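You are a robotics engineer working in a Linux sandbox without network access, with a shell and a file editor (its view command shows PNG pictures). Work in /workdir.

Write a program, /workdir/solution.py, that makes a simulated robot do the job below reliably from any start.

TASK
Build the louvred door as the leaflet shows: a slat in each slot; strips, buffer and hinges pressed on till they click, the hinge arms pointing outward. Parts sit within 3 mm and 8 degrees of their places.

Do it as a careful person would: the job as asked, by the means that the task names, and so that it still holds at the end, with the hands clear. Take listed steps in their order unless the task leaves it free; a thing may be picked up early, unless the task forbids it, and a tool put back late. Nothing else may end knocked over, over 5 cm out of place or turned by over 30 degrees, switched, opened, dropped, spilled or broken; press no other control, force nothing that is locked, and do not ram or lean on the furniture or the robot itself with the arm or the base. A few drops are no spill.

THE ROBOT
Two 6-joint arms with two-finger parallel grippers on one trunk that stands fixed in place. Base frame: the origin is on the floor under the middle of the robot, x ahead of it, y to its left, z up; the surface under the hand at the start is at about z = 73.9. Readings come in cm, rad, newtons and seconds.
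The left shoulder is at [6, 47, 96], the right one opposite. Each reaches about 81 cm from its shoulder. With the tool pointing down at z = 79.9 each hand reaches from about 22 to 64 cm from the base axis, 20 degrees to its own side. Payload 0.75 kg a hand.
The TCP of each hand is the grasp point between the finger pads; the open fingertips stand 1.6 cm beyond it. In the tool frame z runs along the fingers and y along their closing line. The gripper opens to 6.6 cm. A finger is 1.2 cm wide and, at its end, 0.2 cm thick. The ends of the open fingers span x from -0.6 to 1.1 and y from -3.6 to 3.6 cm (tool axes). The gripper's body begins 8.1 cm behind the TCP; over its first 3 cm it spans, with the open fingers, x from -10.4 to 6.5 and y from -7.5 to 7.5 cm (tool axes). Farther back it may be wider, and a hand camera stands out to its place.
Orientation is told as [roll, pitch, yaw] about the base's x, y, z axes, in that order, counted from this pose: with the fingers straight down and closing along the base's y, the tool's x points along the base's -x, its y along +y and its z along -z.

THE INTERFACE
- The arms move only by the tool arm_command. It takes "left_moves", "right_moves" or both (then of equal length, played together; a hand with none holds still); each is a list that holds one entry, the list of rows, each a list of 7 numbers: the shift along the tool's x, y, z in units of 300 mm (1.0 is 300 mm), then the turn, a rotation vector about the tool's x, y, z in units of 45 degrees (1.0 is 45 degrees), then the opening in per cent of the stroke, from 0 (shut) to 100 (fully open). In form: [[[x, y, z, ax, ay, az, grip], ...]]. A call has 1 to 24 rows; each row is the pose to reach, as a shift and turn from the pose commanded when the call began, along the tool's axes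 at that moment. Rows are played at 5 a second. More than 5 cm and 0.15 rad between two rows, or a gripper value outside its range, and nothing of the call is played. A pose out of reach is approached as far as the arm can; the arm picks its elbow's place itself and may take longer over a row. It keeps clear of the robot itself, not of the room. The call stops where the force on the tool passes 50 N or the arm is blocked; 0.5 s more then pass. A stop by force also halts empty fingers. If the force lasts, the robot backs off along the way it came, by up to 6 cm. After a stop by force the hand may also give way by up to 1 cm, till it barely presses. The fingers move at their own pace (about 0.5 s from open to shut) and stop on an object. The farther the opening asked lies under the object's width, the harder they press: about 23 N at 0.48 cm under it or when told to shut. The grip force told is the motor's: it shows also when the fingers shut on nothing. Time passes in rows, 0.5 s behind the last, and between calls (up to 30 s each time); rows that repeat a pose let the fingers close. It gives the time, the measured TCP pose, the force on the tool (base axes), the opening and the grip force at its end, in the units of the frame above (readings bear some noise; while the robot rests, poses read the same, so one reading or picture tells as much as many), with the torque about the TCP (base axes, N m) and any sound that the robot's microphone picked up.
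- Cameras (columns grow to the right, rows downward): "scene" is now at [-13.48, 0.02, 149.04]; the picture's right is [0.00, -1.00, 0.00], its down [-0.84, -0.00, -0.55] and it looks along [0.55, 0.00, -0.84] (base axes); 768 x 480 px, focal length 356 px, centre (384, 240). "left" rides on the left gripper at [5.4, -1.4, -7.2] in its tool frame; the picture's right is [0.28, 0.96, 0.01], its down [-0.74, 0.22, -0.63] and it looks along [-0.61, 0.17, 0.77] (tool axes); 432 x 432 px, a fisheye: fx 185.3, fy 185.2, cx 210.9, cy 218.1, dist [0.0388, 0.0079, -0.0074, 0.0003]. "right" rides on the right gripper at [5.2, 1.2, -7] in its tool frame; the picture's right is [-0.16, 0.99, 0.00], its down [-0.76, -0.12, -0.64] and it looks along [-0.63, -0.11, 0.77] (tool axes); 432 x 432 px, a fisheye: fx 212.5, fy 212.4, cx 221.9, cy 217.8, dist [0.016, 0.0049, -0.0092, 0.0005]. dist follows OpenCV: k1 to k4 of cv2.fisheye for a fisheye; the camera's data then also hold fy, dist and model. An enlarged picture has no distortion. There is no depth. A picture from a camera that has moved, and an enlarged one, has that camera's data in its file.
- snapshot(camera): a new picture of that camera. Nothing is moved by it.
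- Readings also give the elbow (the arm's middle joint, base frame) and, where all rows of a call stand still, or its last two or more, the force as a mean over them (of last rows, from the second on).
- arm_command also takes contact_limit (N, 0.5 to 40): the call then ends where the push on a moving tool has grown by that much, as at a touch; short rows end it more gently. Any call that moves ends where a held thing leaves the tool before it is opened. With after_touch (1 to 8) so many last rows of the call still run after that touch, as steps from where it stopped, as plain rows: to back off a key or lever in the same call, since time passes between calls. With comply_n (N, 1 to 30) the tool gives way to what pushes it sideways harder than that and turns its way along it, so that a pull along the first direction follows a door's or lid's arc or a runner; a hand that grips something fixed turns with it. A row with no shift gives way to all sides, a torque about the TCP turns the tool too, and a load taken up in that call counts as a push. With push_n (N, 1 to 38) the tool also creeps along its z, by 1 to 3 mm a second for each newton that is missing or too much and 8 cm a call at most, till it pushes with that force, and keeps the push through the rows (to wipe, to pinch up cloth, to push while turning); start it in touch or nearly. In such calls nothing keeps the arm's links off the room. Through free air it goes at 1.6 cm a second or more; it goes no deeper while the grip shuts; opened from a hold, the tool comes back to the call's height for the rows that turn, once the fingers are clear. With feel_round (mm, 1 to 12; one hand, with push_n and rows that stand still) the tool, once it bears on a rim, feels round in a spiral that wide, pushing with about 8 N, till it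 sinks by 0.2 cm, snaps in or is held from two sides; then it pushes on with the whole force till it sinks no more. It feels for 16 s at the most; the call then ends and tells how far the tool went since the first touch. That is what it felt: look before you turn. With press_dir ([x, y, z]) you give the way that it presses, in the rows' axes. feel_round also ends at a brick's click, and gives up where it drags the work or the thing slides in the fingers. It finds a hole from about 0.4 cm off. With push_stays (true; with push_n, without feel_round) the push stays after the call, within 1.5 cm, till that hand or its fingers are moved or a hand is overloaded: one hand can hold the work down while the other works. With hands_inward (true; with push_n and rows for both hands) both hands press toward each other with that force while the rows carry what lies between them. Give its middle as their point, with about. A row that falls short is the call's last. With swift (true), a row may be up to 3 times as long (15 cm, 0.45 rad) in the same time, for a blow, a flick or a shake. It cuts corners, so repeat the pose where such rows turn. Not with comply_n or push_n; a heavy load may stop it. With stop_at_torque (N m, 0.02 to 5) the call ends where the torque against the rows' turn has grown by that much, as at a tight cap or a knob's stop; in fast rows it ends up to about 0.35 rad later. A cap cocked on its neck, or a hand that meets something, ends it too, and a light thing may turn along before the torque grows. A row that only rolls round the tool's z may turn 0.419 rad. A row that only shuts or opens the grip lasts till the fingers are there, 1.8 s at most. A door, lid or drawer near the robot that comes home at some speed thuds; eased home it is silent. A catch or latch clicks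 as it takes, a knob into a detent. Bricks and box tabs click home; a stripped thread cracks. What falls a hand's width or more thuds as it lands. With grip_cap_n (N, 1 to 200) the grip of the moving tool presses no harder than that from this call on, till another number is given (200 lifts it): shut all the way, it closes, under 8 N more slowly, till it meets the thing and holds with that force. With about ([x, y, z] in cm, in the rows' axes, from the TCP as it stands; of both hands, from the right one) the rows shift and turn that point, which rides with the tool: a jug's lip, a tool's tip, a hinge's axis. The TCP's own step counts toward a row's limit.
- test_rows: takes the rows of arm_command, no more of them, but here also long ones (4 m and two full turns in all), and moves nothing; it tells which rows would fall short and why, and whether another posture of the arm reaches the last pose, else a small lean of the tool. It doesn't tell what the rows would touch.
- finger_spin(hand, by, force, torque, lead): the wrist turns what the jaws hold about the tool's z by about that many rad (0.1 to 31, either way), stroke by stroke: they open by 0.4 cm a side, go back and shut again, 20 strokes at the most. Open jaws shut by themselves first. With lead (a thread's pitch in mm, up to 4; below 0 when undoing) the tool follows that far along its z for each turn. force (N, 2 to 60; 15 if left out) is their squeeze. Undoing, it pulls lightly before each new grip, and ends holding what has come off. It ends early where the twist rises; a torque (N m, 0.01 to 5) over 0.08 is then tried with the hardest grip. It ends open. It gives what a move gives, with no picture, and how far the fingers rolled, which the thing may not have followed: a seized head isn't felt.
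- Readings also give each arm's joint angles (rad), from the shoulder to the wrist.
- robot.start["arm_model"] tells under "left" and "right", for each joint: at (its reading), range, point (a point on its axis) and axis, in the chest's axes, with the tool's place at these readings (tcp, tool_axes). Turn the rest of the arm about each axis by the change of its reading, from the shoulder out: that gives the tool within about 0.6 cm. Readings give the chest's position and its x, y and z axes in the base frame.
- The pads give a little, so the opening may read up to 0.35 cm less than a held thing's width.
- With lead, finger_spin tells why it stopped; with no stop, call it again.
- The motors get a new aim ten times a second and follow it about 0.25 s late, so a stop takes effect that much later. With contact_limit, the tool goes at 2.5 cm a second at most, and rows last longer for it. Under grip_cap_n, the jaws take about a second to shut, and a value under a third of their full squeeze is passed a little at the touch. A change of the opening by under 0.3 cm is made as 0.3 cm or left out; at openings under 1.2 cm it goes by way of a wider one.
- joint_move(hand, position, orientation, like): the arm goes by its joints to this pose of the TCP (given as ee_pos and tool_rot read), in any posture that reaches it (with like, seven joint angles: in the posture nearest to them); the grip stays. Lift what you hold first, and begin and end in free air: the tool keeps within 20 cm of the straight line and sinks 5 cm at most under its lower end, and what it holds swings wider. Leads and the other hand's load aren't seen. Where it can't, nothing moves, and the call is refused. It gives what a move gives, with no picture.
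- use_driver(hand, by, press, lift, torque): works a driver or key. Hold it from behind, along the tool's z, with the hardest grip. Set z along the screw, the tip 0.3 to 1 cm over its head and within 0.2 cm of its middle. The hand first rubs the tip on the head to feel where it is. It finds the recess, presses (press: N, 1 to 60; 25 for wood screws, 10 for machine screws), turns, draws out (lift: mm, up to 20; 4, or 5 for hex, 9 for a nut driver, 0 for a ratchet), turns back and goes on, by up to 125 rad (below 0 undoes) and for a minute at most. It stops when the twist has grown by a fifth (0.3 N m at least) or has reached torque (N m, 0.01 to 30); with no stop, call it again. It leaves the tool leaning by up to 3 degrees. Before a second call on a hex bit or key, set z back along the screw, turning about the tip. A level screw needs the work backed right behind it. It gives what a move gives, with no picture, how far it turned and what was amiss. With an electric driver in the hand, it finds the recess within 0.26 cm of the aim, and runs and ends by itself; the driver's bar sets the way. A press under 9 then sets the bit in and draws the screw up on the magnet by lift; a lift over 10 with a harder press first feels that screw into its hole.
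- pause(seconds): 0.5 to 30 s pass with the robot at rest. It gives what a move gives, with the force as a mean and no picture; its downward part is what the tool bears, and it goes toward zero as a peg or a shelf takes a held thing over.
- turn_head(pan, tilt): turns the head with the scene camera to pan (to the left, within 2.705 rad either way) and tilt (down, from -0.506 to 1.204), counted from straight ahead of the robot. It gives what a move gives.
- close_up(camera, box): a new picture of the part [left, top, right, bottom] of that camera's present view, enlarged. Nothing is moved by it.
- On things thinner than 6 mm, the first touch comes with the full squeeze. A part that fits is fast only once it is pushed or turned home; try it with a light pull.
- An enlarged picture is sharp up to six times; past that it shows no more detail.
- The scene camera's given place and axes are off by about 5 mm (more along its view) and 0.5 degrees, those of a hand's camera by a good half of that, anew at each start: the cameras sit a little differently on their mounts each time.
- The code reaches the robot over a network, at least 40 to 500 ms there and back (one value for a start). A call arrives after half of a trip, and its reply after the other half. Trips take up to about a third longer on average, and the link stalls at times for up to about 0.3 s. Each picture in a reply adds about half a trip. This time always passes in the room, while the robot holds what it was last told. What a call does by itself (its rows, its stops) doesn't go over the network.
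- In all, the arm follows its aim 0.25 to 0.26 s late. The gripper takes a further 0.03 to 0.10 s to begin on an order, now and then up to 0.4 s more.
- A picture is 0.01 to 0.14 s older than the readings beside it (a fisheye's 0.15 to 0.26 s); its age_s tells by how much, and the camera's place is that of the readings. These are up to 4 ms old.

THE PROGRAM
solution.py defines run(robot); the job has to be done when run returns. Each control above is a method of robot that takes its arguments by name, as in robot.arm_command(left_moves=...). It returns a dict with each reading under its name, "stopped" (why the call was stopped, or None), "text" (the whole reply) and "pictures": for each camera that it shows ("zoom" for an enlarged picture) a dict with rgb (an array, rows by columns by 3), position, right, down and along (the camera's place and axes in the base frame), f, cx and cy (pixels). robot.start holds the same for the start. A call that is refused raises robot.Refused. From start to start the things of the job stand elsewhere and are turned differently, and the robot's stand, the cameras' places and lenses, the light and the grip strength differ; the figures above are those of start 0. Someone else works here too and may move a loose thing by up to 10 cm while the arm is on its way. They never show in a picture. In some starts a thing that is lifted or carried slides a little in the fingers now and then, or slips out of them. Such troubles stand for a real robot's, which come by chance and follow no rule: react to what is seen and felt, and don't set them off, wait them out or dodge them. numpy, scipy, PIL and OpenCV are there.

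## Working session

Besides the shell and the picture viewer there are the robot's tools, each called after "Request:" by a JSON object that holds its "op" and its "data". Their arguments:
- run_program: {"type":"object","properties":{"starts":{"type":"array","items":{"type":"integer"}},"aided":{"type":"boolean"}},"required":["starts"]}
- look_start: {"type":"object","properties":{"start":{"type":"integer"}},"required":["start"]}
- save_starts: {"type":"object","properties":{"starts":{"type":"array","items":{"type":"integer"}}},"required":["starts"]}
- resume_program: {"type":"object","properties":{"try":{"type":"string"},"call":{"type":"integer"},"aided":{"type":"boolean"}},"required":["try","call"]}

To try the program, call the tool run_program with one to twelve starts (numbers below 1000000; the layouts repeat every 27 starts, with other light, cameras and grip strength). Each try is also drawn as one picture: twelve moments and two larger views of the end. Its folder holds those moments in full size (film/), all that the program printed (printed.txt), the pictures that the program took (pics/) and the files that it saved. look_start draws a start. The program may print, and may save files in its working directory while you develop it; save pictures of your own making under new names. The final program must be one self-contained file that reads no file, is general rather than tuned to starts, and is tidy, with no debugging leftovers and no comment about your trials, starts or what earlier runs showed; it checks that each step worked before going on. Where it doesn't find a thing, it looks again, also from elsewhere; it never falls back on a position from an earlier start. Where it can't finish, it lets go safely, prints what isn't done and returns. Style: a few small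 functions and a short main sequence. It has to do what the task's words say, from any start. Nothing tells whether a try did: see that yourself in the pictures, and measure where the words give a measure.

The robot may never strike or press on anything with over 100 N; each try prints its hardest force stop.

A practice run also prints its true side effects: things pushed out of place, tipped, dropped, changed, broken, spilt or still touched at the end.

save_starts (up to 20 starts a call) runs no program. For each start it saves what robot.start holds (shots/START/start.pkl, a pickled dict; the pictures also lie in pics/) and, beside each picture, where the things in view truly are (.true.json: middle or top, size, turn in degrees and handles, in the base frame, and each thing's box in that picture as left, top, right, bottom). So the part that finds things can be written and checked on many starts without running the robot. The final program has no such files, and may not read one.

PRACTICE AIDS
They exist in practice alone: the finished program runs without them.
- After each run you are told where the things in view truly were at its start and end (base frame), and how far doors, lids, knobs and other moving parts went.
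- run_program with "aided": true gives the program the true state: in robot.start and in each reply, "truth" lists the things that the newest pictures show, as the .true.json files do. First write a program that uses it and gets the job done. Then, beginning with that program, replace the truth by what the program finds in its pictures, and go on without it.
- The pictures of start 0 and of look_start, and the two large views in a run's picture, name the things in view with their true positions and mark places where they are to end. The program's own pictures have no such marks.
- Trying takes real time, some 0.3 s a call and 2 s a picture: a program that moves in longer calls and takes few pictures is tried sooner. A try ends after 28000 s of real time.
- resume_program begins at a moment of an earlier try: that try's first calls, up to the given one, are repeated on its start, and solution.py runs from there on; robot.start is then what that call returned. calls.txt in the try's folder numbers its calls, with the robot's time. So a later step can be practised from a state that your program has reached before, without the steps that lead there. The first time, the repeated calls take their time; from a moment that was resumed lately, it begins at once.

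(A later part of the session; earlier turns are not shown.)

```bash
cd /workdir && sed -n 1500,1990p final.py
```

```text
def next_part(cell, kind):
    """A part of this kind; if need be, the leads are followed and then the whole bench is searched."""
    part = known_part(cell, kind)
    if not part:
        survey(cell)
        part = known_part(cell, kind)
    places = [lead.pose for lead in cell.leads if lead.shape is kind.shape]
    places += [shift(x, y) for y in (-24, -48, 0, 24, 48) for x in (42, 62, 22)]
    while places and not part:
        part = hunt(cell, kind, places[0])
        places = [place for place in places if size(place[:2, 3] - places[0][:2, 3]) > 7]
    if not part:
        raise Lost(f"a {kind.name} is nowhere to be seen")
    return part


# ---------------------------------------------------------------- handling

LYING_PLAY = np.array([0.3, 0.3, 0.15, 0.015, 0.015, 0.03])
HELD_PLAY = np.array([0.25, 0.04, 0.25, 0.025, 0.06, 0.015])
SLIP = np.array([2.0, 0.02, 0.8, 0.01, 0.5, 0.01])
SEAT_SLACK = 0.6
IN_GRIP_FORCE = 38
PUSH_POINTS = {"strip": [(0, y, 1.55) for y in (0, 6, -6, 0)], "hinge": [(0, 0.2, 2.88)] * 3, "buffer": [(0, 0, 1.2)] * 3}


def look(cell, loose, arms):
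    """Measures a part, and maybe the frame, anew with these hands' cameras and the scene camera."""
    def slipped(poses, k):
        pinch = part.holder.hand @ pose(PINCH)
        poses = pinch @ scatter(k * SLIP, len(poses)) @ inv(pinch) @ poses
        return poses[clearance(part.shape, (inv(poses) @ pinch)[:, None, :3, 3]) < 0.3]

    def best_fit():
        return max(cell.fit(loose, views).refine(), cell.fit(loose, views).search().refine(), key=lambda fit: fit.score)

    part = next(iter(loose))
    views = [cell.hand_view(arm) for arm in arms] + [cell.zoom(part.skin)]
    if part.holder:
        slip = twist(pose(-PINCH) @ part.place @ part.grasp @ pose(PINCH)) * [1, 0.5, 1, 0.5, 1, 0.5]
        part.place = pose(PINCH) @ untwist(slip) @ pose(-PINCH) @ inv(part.grasp)
    fits = [(best_fit(), part.place)]
    if part.holder and fits[0][0].worst_match(0) < 0.6:
        part.place = inv(part.holder.hand) @ breed(part.kind, views, slipped(np.array([part.pose] * 6000), 1), slipped)
        fits.append((best_fit(), part.place))
    fit, part.place = max(fits, key=lambda pair: pair[0].match(0))
    cell.accept(loose, fit)
    for index, thing in enumerate(loose):
        colours = min([0.7] + [found[0] for found in evidence(fit, LOOKS[part.name].paint)]) if thing is not cell.frame else 0.35
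        strict = thing is part and not part.holder and len(loose) > 1 and fit.match(index) < 0.7
        if fit.match(index) + 0.3 * colours < 0.65 or fit.worst_match(index) < (0.46 if strict else 0.27):
            raise Failed(f"the {thing.name} is not where it should be")


def approach(arm, goal, way, distances, points=PINCH[None], within=0.25):
    """Nears a hand pose along one line, in steps that each make good the last one's error, till the points are in line."""
    for distance in distances:
        arm.slide(backed(goal, way * distance))
        if (arm.hand - goal)[:3, 3] @ way - distance > (1.3 if distance == distances[0] else 0.75):
            raise Failed(f"something is in the {arm.name} hand's way")
    for _ in range(3):
        if size(np.cross(apply(arm.hand, points) - apply(goal, points), way)).max() > within:
            arm.slide(backed(goal, way * distances[-1]))


def close_on(arm, part, width):
    arm.grip(0)
    if not width - 0.45 < arm.width < width + 0.6:
        raise Failed(f"the {part.kind.name} is not between the {arm.name} fingers")


def take_hold(cell, thing, pick):
    """Takes the open hand over a thing that lies somewhere, looks at it, and closes the fingers on it."""
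    park(cell, cell.other(pick.arm))
    pick.arm.grip(pick.width + SPARE)
    travel(cell, pick.arm, backed(thing.pose @ pick.grasp @ pick.skew, 4 * Z))
    expected = thing.pose[:3, 3]
    look(cell, {thing: LYING_PLAY}, [pick.arm])
    if size(thing.pose[:3, 3] - expected) > 0.8:
        raise Failed(f"the {thing.name} has been moved")
    by_thin_edges = thing.name == "slat" and pick.width > 1
    approach(pick.arm, thing.pose @ pick.grasp @ pick.skew, Z, (2.6, 1.6, 0.5, -0.35 if by_thin_edges else 0))
    close_on(pick.arm, thing, pick.width)


def frame_moves(cell):
    """Places close to its own to which the door frame can be drawn by an end rail, each with the hold for that."""
    def room(place):
        moved = backed(place @ inv(frame.pose), 0.6 * Z)[None]
        return min(cell.room(cell.arms[0], thing.bulk, moved @ thing.pose, door)[0] for thing in door)

    frame, moves = cell.frame, []
    door = [frame] + cell.held_by(frame)
    for end in (-1, 1):
        frame.kind = Kind("frame", 1, FRAME, cell.scale, [pose()], holds("x", 3.0, [(15 * end, 0, -0.5)], range(-45, 46, 15)))
        hold = choose_pick(cell, frame, dict.fromkeys(cell.arms, frame.kind.costs))
        for along, aside, _ in ring(0, 0, 0, 1, 8):
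            step = shift(3 * along - 12 * end) @ turn(Z * 0.3 * aside) @ shift(12 * end)
            place, in_all = frame.pose @ step, twist(cell.drawn @ step)
            if size(in_all[:3]) > 4.1 or abs(in_all[5]) > 20 * DEG or hold.cost > AWKWARD_COST:
                continue
            if hold.arm.margin(place @ hold.grasp @ hold.skew) > 0.03 and room(place) > room(frame.pose) - 0.1:
                moves.append((place, hold))
    return moves


def make_room(cell, part, seat, cost):
    """Draws the door frame a little aside, if the part is then much easier to fetch and seat than at this cost."""
    park(cell, *cell.arms)
    frame, first, moves, costs = cell.frame, cell.frame.place, frame_moves(cell), []
    for place, _ in moves:
        frame.place = place
        costs.append(choose_pick(cell, part, costs_to_go(cell, part, seat), 20).cost)
    frame.place = first
    if min(costs, default=np.inf) < cost - AWKWARD_COST / 2:
        place, hold = moves[np.argmin(costs)]
        take_hold(cell, frame, hold)
        hold.arm.slide(place @ inv(frame.place) @ hold.arm.hand, free=False)
        frame.place, cell.drawn = place, cell.drawn @ inv(first) @ place
        hold.arm.grip(hold.width + SPARE)
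        withdraw(cell, hold.arm)
        find_frame(cell, look_over(cell))


def pick_up(cell, part, seat):
    """Picks a part up in the way that leads best to its seat; it is put back unless it is seen to come, and alone."""
    pick = choose_pick(cell, part, costs_to_go(cell, part, seat))
    if pick.cost > AWKWARD_COST:
        make_room(cell, part, seat, pick.cost)
        pick = choose_pick(cell, part, costs_to_go(cell, part, seat))
    if not np.isfinite(pick.cost):
        raise Failed(f"no hand can get at the {part.kind.name}")
    take_hold(cell, part, pick)
    part.taken(pick.arm, pick.grasp, pick.width)
    lying, loose = pick.arm.hand, {part: HELD_PLAY}
    if np.all(np.abs(inv(cell.frame.pose) @ lying)[:2, 3] < cell.frame.shape.skin.max(0)[:2]):
        loose[cell.frame] = FRAME_PLAY
    pick.arm.slide(backed(lying, 5 * Z))
    try:
        look(cell, loose, [pick.arm])
    except Failed:
        approach(pick.arm, lying, Z, (2, 0.7, 0.1))
        let_go(cell, part)
        raise


def put_down(cell, part):
    """Lays a held part on a free spot of the bench, as low as it will lie."""
    arm, downs = part.holder, [down for down, _ in LOOKS[part.name].rests]
    rests = np.array([pose(R=Rotation.align_vectors(-Z, down)[0].as_matrix()) @ turn(Y * roll) @ symmetry
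                      for down in downs for roll in np.linspace(-1.5, 1.5, 11) for symmetry in part.kind.symmetries])
    skins = np.r_[part.shape.skin, apply(inv(part.place), gripper_shape(part.width).skin)]
    rests[:, 2, 3] = cell.table + 0.15 - apply(rests, skins)[..., 2].min(1)
    falls = apply(rests, part.shape.skin)[..., 2].min(1)
    rests = rests[falls < falls.min() + 0.3]
    sites = np.array([shift(x, y * arm.side) @ turn(Z * yaw) for x, y, yaw in RANDOM.uniform((30, 0, -np.pi), (54, 50, np.pi), (100, 3))])
    hands = (sites[:, None] @ rests @ inv(part.place)).reshape(-1, 4, 4)
    hands = RANDOM.permutation(hands[arm.margin(hands) > 0.25])[:1500]
    hands = hands[cell.hand_room(arm, hands) > 0]
    points = apply(hands @ part.place, part.shape.skin)
    nearest = np.min([gap(thing.bulk, part.bulk, inv(thing.pose) @ hands @ part.place) for thing in cell.things() if thing is not part], 0)
    costs = np.mean(10 * points[..., 2] + 15 * cell.overview.clutter(points), 1) - nearest.clip(None, 6)
    costs += 2 * hands[:, 2, 2] + 0.03 * np.abs(hands[:, 1, 3])
    goal = hands[cheapest(costs, f"there is no room to lay the {part.name} down")]
    park(cell, cell.other(arm))
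    travel(cell, arm, backed(goal, 4 * Z))
    approach(arm, goal, Z, (2, 0.7, 0))
    let_go(cell, part)


def meeting_place(cell, part, grasp):
    """A pose of the part in free air at which both hands reach their grasps with ease, and the scene camera sees it."""
    def cost_of(i):
        hands = [places[[i]] @ inv(part.place), places[[i]] @ grasp @ shift(z=-3)]
        if min(cell.hand_room(giver, hands[0]), cell.room(giver, gripper_shape(3), hands[1])) < 4:
            return np.inf
        back = inv(cell.overview.eye)
        return costs[i] + 5 * hidden(apply(back @ places[i], part.shape.skin), [(gripper_shape(3), back @ T[0]) for T in hands]).mean()

    giver, taker = part.holder, cell.other(part.holder)
    places = np.tile(np.eye(4), (6000, 1, 1))
    places[:, :3, :3] = Rotation.random(len(places), RANDOM).as_matrix()
    places[:, :3, 3] = RANDOM.uniform((33, -8, 90), (45, 8, 102), (len(places), 3))
    places = places @ inv(grasp)
    costs = cell.varied(np.zeros(len(places)))
    for arm, hands in ((giver, places @ inv(part.place)), (taker, places @ grasp), (taker, places @ grasp @ shift(z=-6))):
        margin = arm.margin(hands)
        costs += np.where(margin > 0.1, 1 / margin.clip(0.1), np.inf) + 2 * arm.side * hands[:, 1, 2]
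        costs += 0.3 * np.abs(arm.ik(hands)[:, 3:] - [0, 1.3, arm.q[5]]).sum(1)
    best = np.argsort(costs)[:25]
    return places[best[cheapest([cost_of(i) for i in best], "there is no place for a hand-over")]]


def hand_over(cell, part, grasp, width):
    giver, taker = part.holder, cell.other(part.holder)
    park(cell, taker)
    travel(cell, giver, meeting_place(cell, part, grasp) @ inv(part.place))
    taker.grip(width + SPARE)
    travel(cell, taker, part.pose @ grasp @ shift(z=-5))
    look(cell, {part: HELD_PLAY}, cell.arms)
    goal = part.pose @ grasp
    approach(taker, goal, -goal[:3, 2], (2, 0.4, 0))
    close_on(taker, part, width)
    part.taken(taker, grasp, width)
    giver.grip(giver.width + SPARE)
    clear = giver.hand @ shift(z=-5)
    giver.slide(clear)
    if size(giver.hand[:3, 3] - clear[:3, 3]) > 2.5:
        raise Failed(f"the {giver.name} hand has not come free")
    look(cell, {part: HELD_PLAY}, cell.arms)
    park(cell, giver)


def starting_over(cell):
    """After every third mishap with a part, it is picked up afresh."""
    return cell.mishaps % 3 == 0


def bring(cell, part, seat):
    """Picks the part up and changes the grip on it till a hand can seat it; returns the seat as it is turned then."""
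    kind, distrust = part.kind, 4 * cell.mishaps if part.holder else 0
    if part.holder and starting_over(cell):
        put_down(cell, part)
    for _ in range(6):
        if not part.holder:
            pick_up(cell, part, seat)
        arm, held, to_go = part.holder, inv(part.place), costs_to_go(cell, part, seat)
        like = np.argmin(np.abs(kind.grasps - held).sum((2, 3)).min(0))
        direct = seat_costs(cell, arm, part, seat, kind.symmetries @ held, part.width) + kind.costs[like]
        swaps = kind.swap_costs(held, part.width) + to_go[cell.other(arm)]
        if min(direct.min(), swaps.min()) >= fresh_start(to_go):
            put_down(cell, part)
        elif direct.min() + distrust < swaps.min():
            return seat @ kind.symmetries[np.argmin(direct)]
        else:
            symmetry, index = np.unravel_index(np.argmin(cell.varied(swaps)), swaps.shape)
            hand_over(cell, part, kind.grasps[symmetry, index], kind.widths[index])
        distrust = -1
    raise Failed(f"no hand can seat the {kind.name}")


def post_witness(cell, arm, part):
    """Sets the other hand where its camera sees the part from the side, which this arm's own does not."""
    def merit(hand):
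        back = inv(hand @ witness.mount)
        points = apply(back, part.skin)
        scene = [(shape, back @ T) for shape, T in cell.bodies(arm) + [(gripper_shape(STROKE), hand)]]
        seen = ~hidden(points, scene) & (unit(points)[:, 2] > 0.65)
        return np.mean(seen * (0.3 + np.abs(unit(points) @ (back @ arm.hand)[:3, 1])) / size(points))

    witness = cell.other(arm)
    hands = [hand for distance in (16, 24) for hand in vantages(cell, witness, part.skin.mean(0) - 3 * Z, distance, 0.6, 1200)]
    if hands:
        witness.grip(STROKE)
        travel(cell, witness, max(hands, key=merit))


def misfit(cell, part, seat, way):
    """Measures by eye how far the part lies from its seat at most: along the way in, and across it."""
    look(cell, {part: HELD_PLAY if part.holder else LYING_PLAY, cell.frame: FRAME_PLAY}, cell.arms)
    offsets = part.skin - apply(cell.frame.pose @ seat, part.shape.skin)
    return np.abs(offsets @ way).max(), size(np.cross(offsets, way)).max()


def entries(cell, part, seat, way, mouth, depths):
    """Lines the held part up over the seat's mouth, leads it in till it meets something, and yields; and so again."""
    def goal(height=0.0):
        return backed(cell.frame.pose @ seat @ inv(part.place), way * height)

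    arm = part.holder
    park(cell, cell.other(arm))
    travel(cell, arm, goal(mouth + 3))
    post_witness(cell, arm, part)
    for _ in range(5):
        for heights in ([mouth + 1.7], [mouth + 1.1, mouth + 0.7]):
            approach(arm, goal(), way, heights, within=1)
            misfit(cell, part, seat, way)
        approach(arm, goal(), way, [mouth + 0.25], apply(part.place, part.shape.skin), 0.12)
        for depth in depths:
            arm.slide(goal(depth), free=False)
            if (arm.hand - goal(depth))[:3, 3] @ way > 0.5:
                break
        yield
        arm.slide(backed(arm.hand, way * 2.5))
    raise Failed(f"the {part.name} does not go in")


def let_go(cell, part):
    """Opens the fingers and draws them back."""
    arm = part.holder
    part.place, part.holder = part.pose, None
    widths = [part.width + spare for spare in (1.4, 1.1, 0.8, 0.6)]
    arm.grip(next((w for w in widths if cell.room(arm, gripper_shape(round(w, 1)), arm.hand[None], [part]) > 0.1), widths[-1]))
    withdraw(cell, arm)


def withdraw(cell, arm):
    """Moves the hand a little on the straight way that has most room."""
    back = -arm.hand[:3, 2]
    ways = unit(np.array([Z, back, Z + 0.99 * back] + [back + 0.7 * k * arm.hand[:3, 0] for k in (-1, 1)]))
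    hands = [np.array([backed(arm.hand, way * d) for d in (0.7, 1.5, 2.5, 4)]) for way in ways]
    merits = [cell.hand_room(arm, path).clip(None, 1.5).sum() - 9 * (arm.margin(path).min() < 0) for path in hands]
    arm.slide(hands[np.argmax(merits)][-1])


def slot_in(cell, part, seat):
    """Slides a slat down its slots."""
    seat = bring(cell, part, seat)
    way, mouth = (cell.frame.pose @ turn(Y * SLOT_LEAN))[:3, 2], 3.65 * cell.scale
    for _ in entries(cell, part, seat, way, mouth, mouth - np.array([0.3, 0.75, 1.2, 1.65])):
        height, aside = misfit(cell, part, seat, way)
        if height < mouth - 1.1 and aside < 0.28:
            break
    arm, depths = part.holder, np.array([0.4, 0.7, 1.0, 1.3, 1.6])
    hands = np.array([backed(cell.frame.pose @ seat @ inv(part.place), way * depth) for depth in depths])
    free = cell.room(arm, gripper_shape(round(part.width + 0.8, 1)), hands) > 0.15
    arm.slide(hands[np.argmax(free) if free.any() else -1], free=False)
    let_go(cell, part)
    confirm(cell, part, seat)


def push_home(cell, part, seat, point):
    """Presses on a seated part with shut fingers, as upright as an arm allows. The buffer's tip goes between them."""
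    def onto_point(hand):
        ends = apply(hand, FINGER_END)
        return backed(hand, apply(part.pose, np.array(point)) - ends[ends[:, 2] < ends[:, 2].min() + 0.15].mean(0))

    hands = np.array([onto_point(turn(Z * yaw * DEG) @ turn(Y * lean * DEG) @ TOOL_DOWN)
                      for yaw in range(0, 360, 20) for lean in range(-50, 51, 10)])
    costs = [press_costs(cell, arm, hands, 2, part) + 10 * hands[:, 2, 2] + 0.3 * size(arm.ik(hands) - arm.q) for arm in cell.arms]
    side, index = cheapest(costs, f"no hand can press the {part.name}")
    arm, hand = cell.arms[side], hands[index]
    park(cell, cell.other(arm))
    arm.grip(2 if part.name == "buffer" else 0)
    travel(cell, arm, backed(hand, 2.5 * Z))
    post_witness(cell, arm, part)
    confirm(cell, part, seat)
    approach(arm, onto_point(hand), Z, (1.5, 0.7, 0.25), within=0.12)
    arm.grip(0)
    arm.slide(onto_point(hand), free=False)
    arm.press(apply(part.pose, np.array(point)), 42)
    arm.grip(2)
    withdraw(cell, arm)


def press_on(cell, part, seat):
    """Sets a strip, hinge or buffer on its seat and presses it in the grip."""
    seat = bring(cell, part, seat)
    arm, mouth = part.holder, 1.1 * cell.scale
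    for _ in entries(cell, part, seat, Z, mouth, [0.9, 0.5, 0.1]):
        if cell.robot.clicked or misfit(cell, part, seat, Z)[0] < mouth - 0.35:
            break
    seated = part.pose
    arm.press(apply(arm.hand, PINCH) if part.name == "strip" else seated[:3, 3], IN_GRIP_FORCE)
    part.place = inv(arm.hand) @ seated
    let_go(cell, part)


def click_home(cell, part, seat):
    """Presses a seated part from above till it has clicked."""
    for point in PUSH_POINTS[part.name]:
        if not cell.robot.clicked:
            push_home(cell, part, seat, point)
    if not cell.robot.clicked:
        raise Failed(f"the {part.name} does not click home")


def confirm(cell, part, seat):
    """Checks by eye that a part that has been let go sits in its seat."""
    part.place = cell.frame.pose @ seat
    if max(misfit(cell, part, seat, Z)) > SEAT_SLACK:
        raise Failed(f"the {part.name} does not sit in its seat")


def has_landed(cell, part, seat):
    """Looks at the seat with both hands' cameras for a part that has left the fingers; tells whether it sits right."""
    if size((part.pose - cell.frame.pose @ seat)[:3, 3]) > 8 or starting_over(cell):
        return False
    seated = Thing(part.name, part.shape, cell.frame.pose @ seat)
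    with contextlib.suppress(Failed):
        for arm in cell.arms:
            post_witness(cell, arm, seated)
        off = max(misfit(cell, seated, seat, Z))
        part.place = seated.place
        cell.parts.append(part)
        return off <= SEAT_SLACK
    return False


def retreat(cell):
    """Gets both hands clear and parks them, the empty one first if it has a free way."""
    for arm in sorted(cell.arms, key=lambda arm: len(cell.held_by(arm))):
        if arm.opening == 0 and not cell.held_by(arm):
            arm.grip(arm.width + SPARE)
        with contextlib.suppress(Failed):
            if cell.hand_room(arm, arm.hand[None]) < 3:
                withdraw(cell, arm)
            park(cell, arm)
    park(cell, *cell.arms)


def check_grips(cell):
    """A part that is no longer between its fingers becomes a lead for the search."""
    for part in cell.held_by(*cell.arms):
        part.holder.grip(0)
        if part.holder.width < 0.15:
            part.place, part.holder = part.pose, None
            cell.parts.remove(part)
            cell.leads.append(part)


def recover(cell, part, seat):
    """After a mishap: gets the hands clear, looks the bench over anew, and tells whether the part is in its seat."""
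    check_grips(cell)
    retreat(cell)
    check_grips(cell)
    survey(cell)
    if not part or part.holder:
        return False
    if has_landed(cell, part, seat):
        return True
    if part not in cell.parts and missing(cell, part.kind):
        hunt(cell, part.kind, part.pose)
    return False


# ---------------------------------------------------------------- the job

ATTEMPTS = 9


def prepare(cell):
    """Finds the door frame, from another side if need be, then calibrates on it and finds the parts."""
    for pan, tilt in ((0, 0.88), (0, 0.9), (0.06, 0.95), (-0.06, 0.82)):
        cell.robot.call("turn_head", pan=pan, tilt=tilt)
        try:
            view, cell.frame = look_over(cell), None
            find_frame(cell, view)
            cell.fixtures = backdrop(cell)
            calibrate(cell)
            cell.kinds = kinds_of_kit(cell.scale)
            return survey(cell)
        except Failed as mishap:
            reason = mishap
    raise Lost(reason)


def mount(cell, name, seat):
    """Fills one seat, with a fresh look at the bench after each mishap."""
    part, cell.robot.clicked = None, False
    for attempt in range(ATTEMPTS):
        cell.mishaps = attempt
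        try:
            if not (cell.mishaps and recover(cell, part, seat)):
                part = next_part(cell, cell.kinds[name])
                (slot_in if name == "slat" else press_on)(cell, part, seat)
            if name != "slat":
                click_home(cell, part, seat)
            part.holder, part.place = cell.frame, seat
            return
        except Failed as mishap:
            reason = mishap
    raise Lost(reason)


def clear_hands(cell):
    """Lays down what is still held, and takes the hands away."""
    for part in cell.held_by(*cell.arms):
        with contextlib.suppress(Failed):
            put_down(cell, part)
    with contextlib.suppress(Failed):
        retreat(cell)


def report(cell):
    done = collections.Counter(part.name for part in cell.held_by(cell.frame))
    left = collections.Counter(name for name, _ in seats(cell.scale)) - done
    print("Not done: " + ", ".join(f"{count} x {name}" for name, count in left.items()) if left else "The door is built.")


def run(robot):
    cell = Cell(robot)
    try:
        prepare(cell)
        for name, seat in seats(cell.scale):
            mount(cell, name, seat)
    except Lost as reason:
        print(f"Stopped: {reason}.")
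    clear_hands(cell)
    report(cell)
```

```bash
cd /workdir && cp final.py solution.py && cp final.py bak/final_046.py && rm -rf bak/src_046 && cp -r src bak/src_046 && rm -rf runs/043_*/pics runs/042_*/pics runs/045_*/pics && du -sh runs; cat check44.py | head -60; cat t83.py; cat t84.py; sync
```

```text
6.3G	runs
import numpy as np
# frame; 8 slats; 2 strips; 2 hinges; buffer : x y z yaw
D={
20:"43.9 -12.7 76.2 -82;42.4 -2.5 75.8 98;42.8 -5.4 75.8 98;43.3 -8.3 75.8 98;43.7 -11.2 75.8 98;44.1 -14.1 75.8 98;44.4 -17.1 75.8 98;44.8 -20.0 75.8 98;45.3 -22.9 75.8 98;36.3 -13.7 78.2 98;51.5 -11.6 78.2 98;54.1 -0.9 78.3 -82;56.9 -21.2 78.3 -82;33.9 -14.0 77.7 0",
21:"52.5 2.1 76.9 172;63.2 0.7 76.5 172;60.1 1.2 76.5 172;57.1 1.6 76.5 172;54.0 2.0 76.5 172;50.9 2.4 76.5 172;47.9 2.8 76.5 172;44.8 3.1 76.5 172;41.7 3.6 76.5 172;53.6 10.1 78.9 172;51.4 -5.8 78.9 -8;61.5 -11.5 79.1 171;40.1 -8.6 79.1 173;53.9 12.7 78.5 0",
22:"40.5 5.4 76.0 -118;45.6 15.0 75.6 -118;44.1 12.3 75.6 -118;42.6 9.6 75.6 -118;41.1 6.8 75.6 62;39.7 4.0 75.6 62;38.3 1.3 75.6 62;36.9 -1.5 75.6 62;35.4 -4.3 75.6 62;33.4 9.2 78.1 -117;47.7 1.7 78.1 63;56.6 9.3 78.2 -118;46.5 -10.0 78.2 -118;31.1 10.4 77.6 0",
23:"49.0 0.1 77.0 -102;51.2 10.6 76.6 78;50.5 7.6 76.6 78;50.0 4.5 76.6 78;49.2 1.6 76.6 78;48.6 -1.4 76.6 78;48.0 -4.4 76.6 78;47.4 -7.4 76.6 78;46.8 -10.5 76.6 78;56.8 -1.5 79.1 -102;41.2 1.7 79.1 78;63.2 8.1 79.2 -101;58.8 -12.9 79.2 -102;38.7 2.3 78.6 0",
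24:"48.2 -8.2 75.4 -165;57.8 -5.7 75.0 -165;55.1 -6.5 75.0 -165;52.3 -7.2 75.0 -165;49.6 -8.0 75.0 -165;46.9 -8.7 75.0 -165;44.1 -9.4 75.0 -165;41.4 -10.2 75.0 -165;38.6 -10.9 75.0 -165;46.3 -1.1 77.3 15;50.2 -15.4 77.3 -165;41.6 -21.8 77.4 -165;60.8 -16.5 77.4 -164;45.7 1.2 76.9 0",
25:"51.5 -2.8 76.5 -102;53.7 7.5 76.1 78;53.1 4.5 76.1 78;52.4 1.6 76.1 78;51.7 -1.3 76.1 78;51.1 -4.3 76.1 78;50.5 -7.2 76.1 78;49.9 -10.2 76.1 78;49.3 -13.1 76.1 78;43.8 -1.2 78.5 78;59.1 -4.4 78.5 78;65.3 5.1 78.7 -101;61.0 -15.5 78.7 -102;41.4 -0.7 78.1 0",
26:"40.1 -1.4 75.5 -21;29.6 2.7 75.0 -21;32.6 1.5 75.0 159;35.7 0.4 75.0 159;38.7 -0.8 75.0 159;41.7 -2.0 75.0 159;44.7 -3.2 75.0 159;47.7 -4.3 75.0 159;50.7 -5.5 75.0 159;37.1 -9.2 77.6 -21;43.1 6.4 77.6 -21;34.2 14.6 77.8 -21;55.3 6.5 77.8 -21;36.1 -11.7 77.1 0",
300:"38.3 -1.8 77.0 -25;29.5 2.4 76.6 155;32.0 1.2 76.6 155;34.6 0.0 76.6 155;37.1 -1.2 76.6 155;39.6 -2.5 76.6 155;42.2 -3.6 76.6 155;44.7 -4.9 76.6 155;47.3 -6.0 76.6 155;35.2 -8.4 78.9 -25;41.5 4.8 78.9 -26;52.0 4.0 79.0 -25;34.3 12.5 79.0 -25;34.2 -10.5 78.5 0",
305:"41.6 -0.5 76.3 -91;41.8 9.2 75.9 89;41.8 6.4 75.9 89;41.7 3.6 75.9 89;41.6 0.8 75.9 89;41.6 -2.0 75.9 89;41.4 -4.8 75.9 89;41.4 -7.6 75.9 89;41.3 -10.4 75.9 89;34.3 -0.4 78.2 -91;48.9 -0.7 78.2 89;53.0 9.0 78.3 -91;52.5 -10.6 78.3 -92;31.9 -0.3 77.7 0",
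309:"48.3 3.8 76.6 178;59.4 3.5 76.2 178;56.2 3.6 76.2 178;53.0 3.7 76.2 178;49.8 3.8 76.2 178;46.7 4.0 76.2 178;43.5 4.1 76.2 178;40.3 4.2 76.2 178;37.1 4.3 76.2 178;48.0 -4.4 78.7 -2;48.6 12.1 78.7 178;58.9 -9.2 78.9 178;36.7 -8.4 78.9 178;48.7 14.7 78.3 0"}
S={'slat':[(10.5-3*k,0,-1.5) for k in range(8)],'strip':[(0,7.8,.78),(0,-7.8,.78)],'hinge':[(x,10.3+1.68,.87) for x in(-10.5,10.5)],'buffer':[(0,-10.3,.35)]}
names=['slat']*8+['strip']*2+['hinge']*2+['buffer']
for s,t in D.items():
    A=np.array([r.split() for r in t.split(';')],float); F=A[0]; a=np.radians(F[3]); R=np.array([[np.cos(a),-np.sin(a),0],[np.sin(a),np.cos(a),0],[0,0,1]])
    P=(A[1:,:3]-F[:3])@R; k=np.ptp(P[:8,0])/21; P[:,2]-=1.2*k; off={}; used=set(); ang=0
    for n,p,y in zip(names,P,A[1:,3]):
        d=np.linalg.norm(np.array(S[n])*k-p,axis=1); off[n]=max(off.get(n,0),10*d.min()); used.add((n,d.argmin()))
        m=360 if n=='hinge' else 180
        if n!='buffer': ang=max(ang,abs((y-F[3]+m/2)%m-m/2))
    print(s,'seats',len(used),{n:round(float(v),1) for n,v in off.items()},'mm; yaw',ang)
import cv2,glob,numpy as np,os
S=[20,21,22,23,24,25,26,300,305,309]; ends=[]; mids=[]; leaf=[]
for s in S:
    d=f'runs/044_start{s}'; names=sorted(glob.glob(d+'/pics/*.png'),key=lambda f:int(os.path.basename(f).split('_')[0]))
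    calls=[l.split()[:2] for l in open(d+'/calls.txt') if 'snapshot' in l or 'close_up' in l]
    sc=[(n,c) for n,c in zip(names[3:],calls) if n.endswith('scene.png')]
    print(s,len(names),len(calls),[c[0] for n,c in sc])
    im=cv2.imread(sorted(glob.glob(d+'/film/*.png'))[-1]); h,w=im.shape[:2]
    e=cv2.resize(im[int(.3*h):int(.73*h),int(.3*w):int(.74*w)],(300,184),interpolation=cv2.INTER_AREA); cv2.putText(e,str(s),(3,14),0,.5,(0,0,255),2); ends.append(e)
    for n,c in sc[2:]:
        im=cv2.imread(n); e=cv2.resize(im[150:345,170:640],(376,156),interpolation=cv2.INTER_AREA); cv2.putText(e,f'{s}:{c[0]}',(3,14),0,.5,(0,0,255),2); mids.append(e)
    im=cv2.imread(sc[0][0]); e=im[50:240,270:530].copy(); cv2.putText(e,str(s),(3,14),0,.5,(0,0,255),2); leaf.append(cv2.resize(e,(312,228),interpolation=cv2.INTER_CUBIC))
def grid(ims,n):
    ims=ims+[0*ims[0]]*(-len(ims)%n); return np.vstack([np.hstack(ims[i:i+n]) for i in range(0,len(ims),n)])
a=grid(ends,5); b=grid(leaf,5); cv2.imwrite('v.png',np.vstack([cv2.resize(a,(b.shape[1],a.shape[0]*b.shape[1]//a.shape[1])),b])); cv2.imwrite('a.png',grid(mids,4))
import cv2,glob,numpy as np,os,sys
rows=[]
for a in sys.argv[1:]:
    s,c=map(int,a.split(':')); d=f'runs/044_start{s}'; names=sorted(glob.glob(d+'/pics/*.png'),key=lambda f:int(os.path.basename(f).split('_')[0]))[3:]
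    calls=[int(l.split()[0]) for l in open(d+'/calls.txt') if 'snapshot' in l or 'close_up' in l]
    i=calls.index(c); row=[]
    for n,k in list(zip(names,calls))[i-6:i]:
        im=cv2.imread(n); h,w=im.shape[:2]; im=im[:,max(0,(w-600)//2):][:,:600]
        e=cv2.resize(im,(240,192),interpolation=cv2.INTER_AREA); cv2.putText(e,f'{s}:{k} {n.split("_")[-1][0]}',(3,14),0,.45,(0,0,255),1); row.append(e)
    rows.append(np.hstack(row))
cv2.imwrite('v.png',np.vstack(rows))
```

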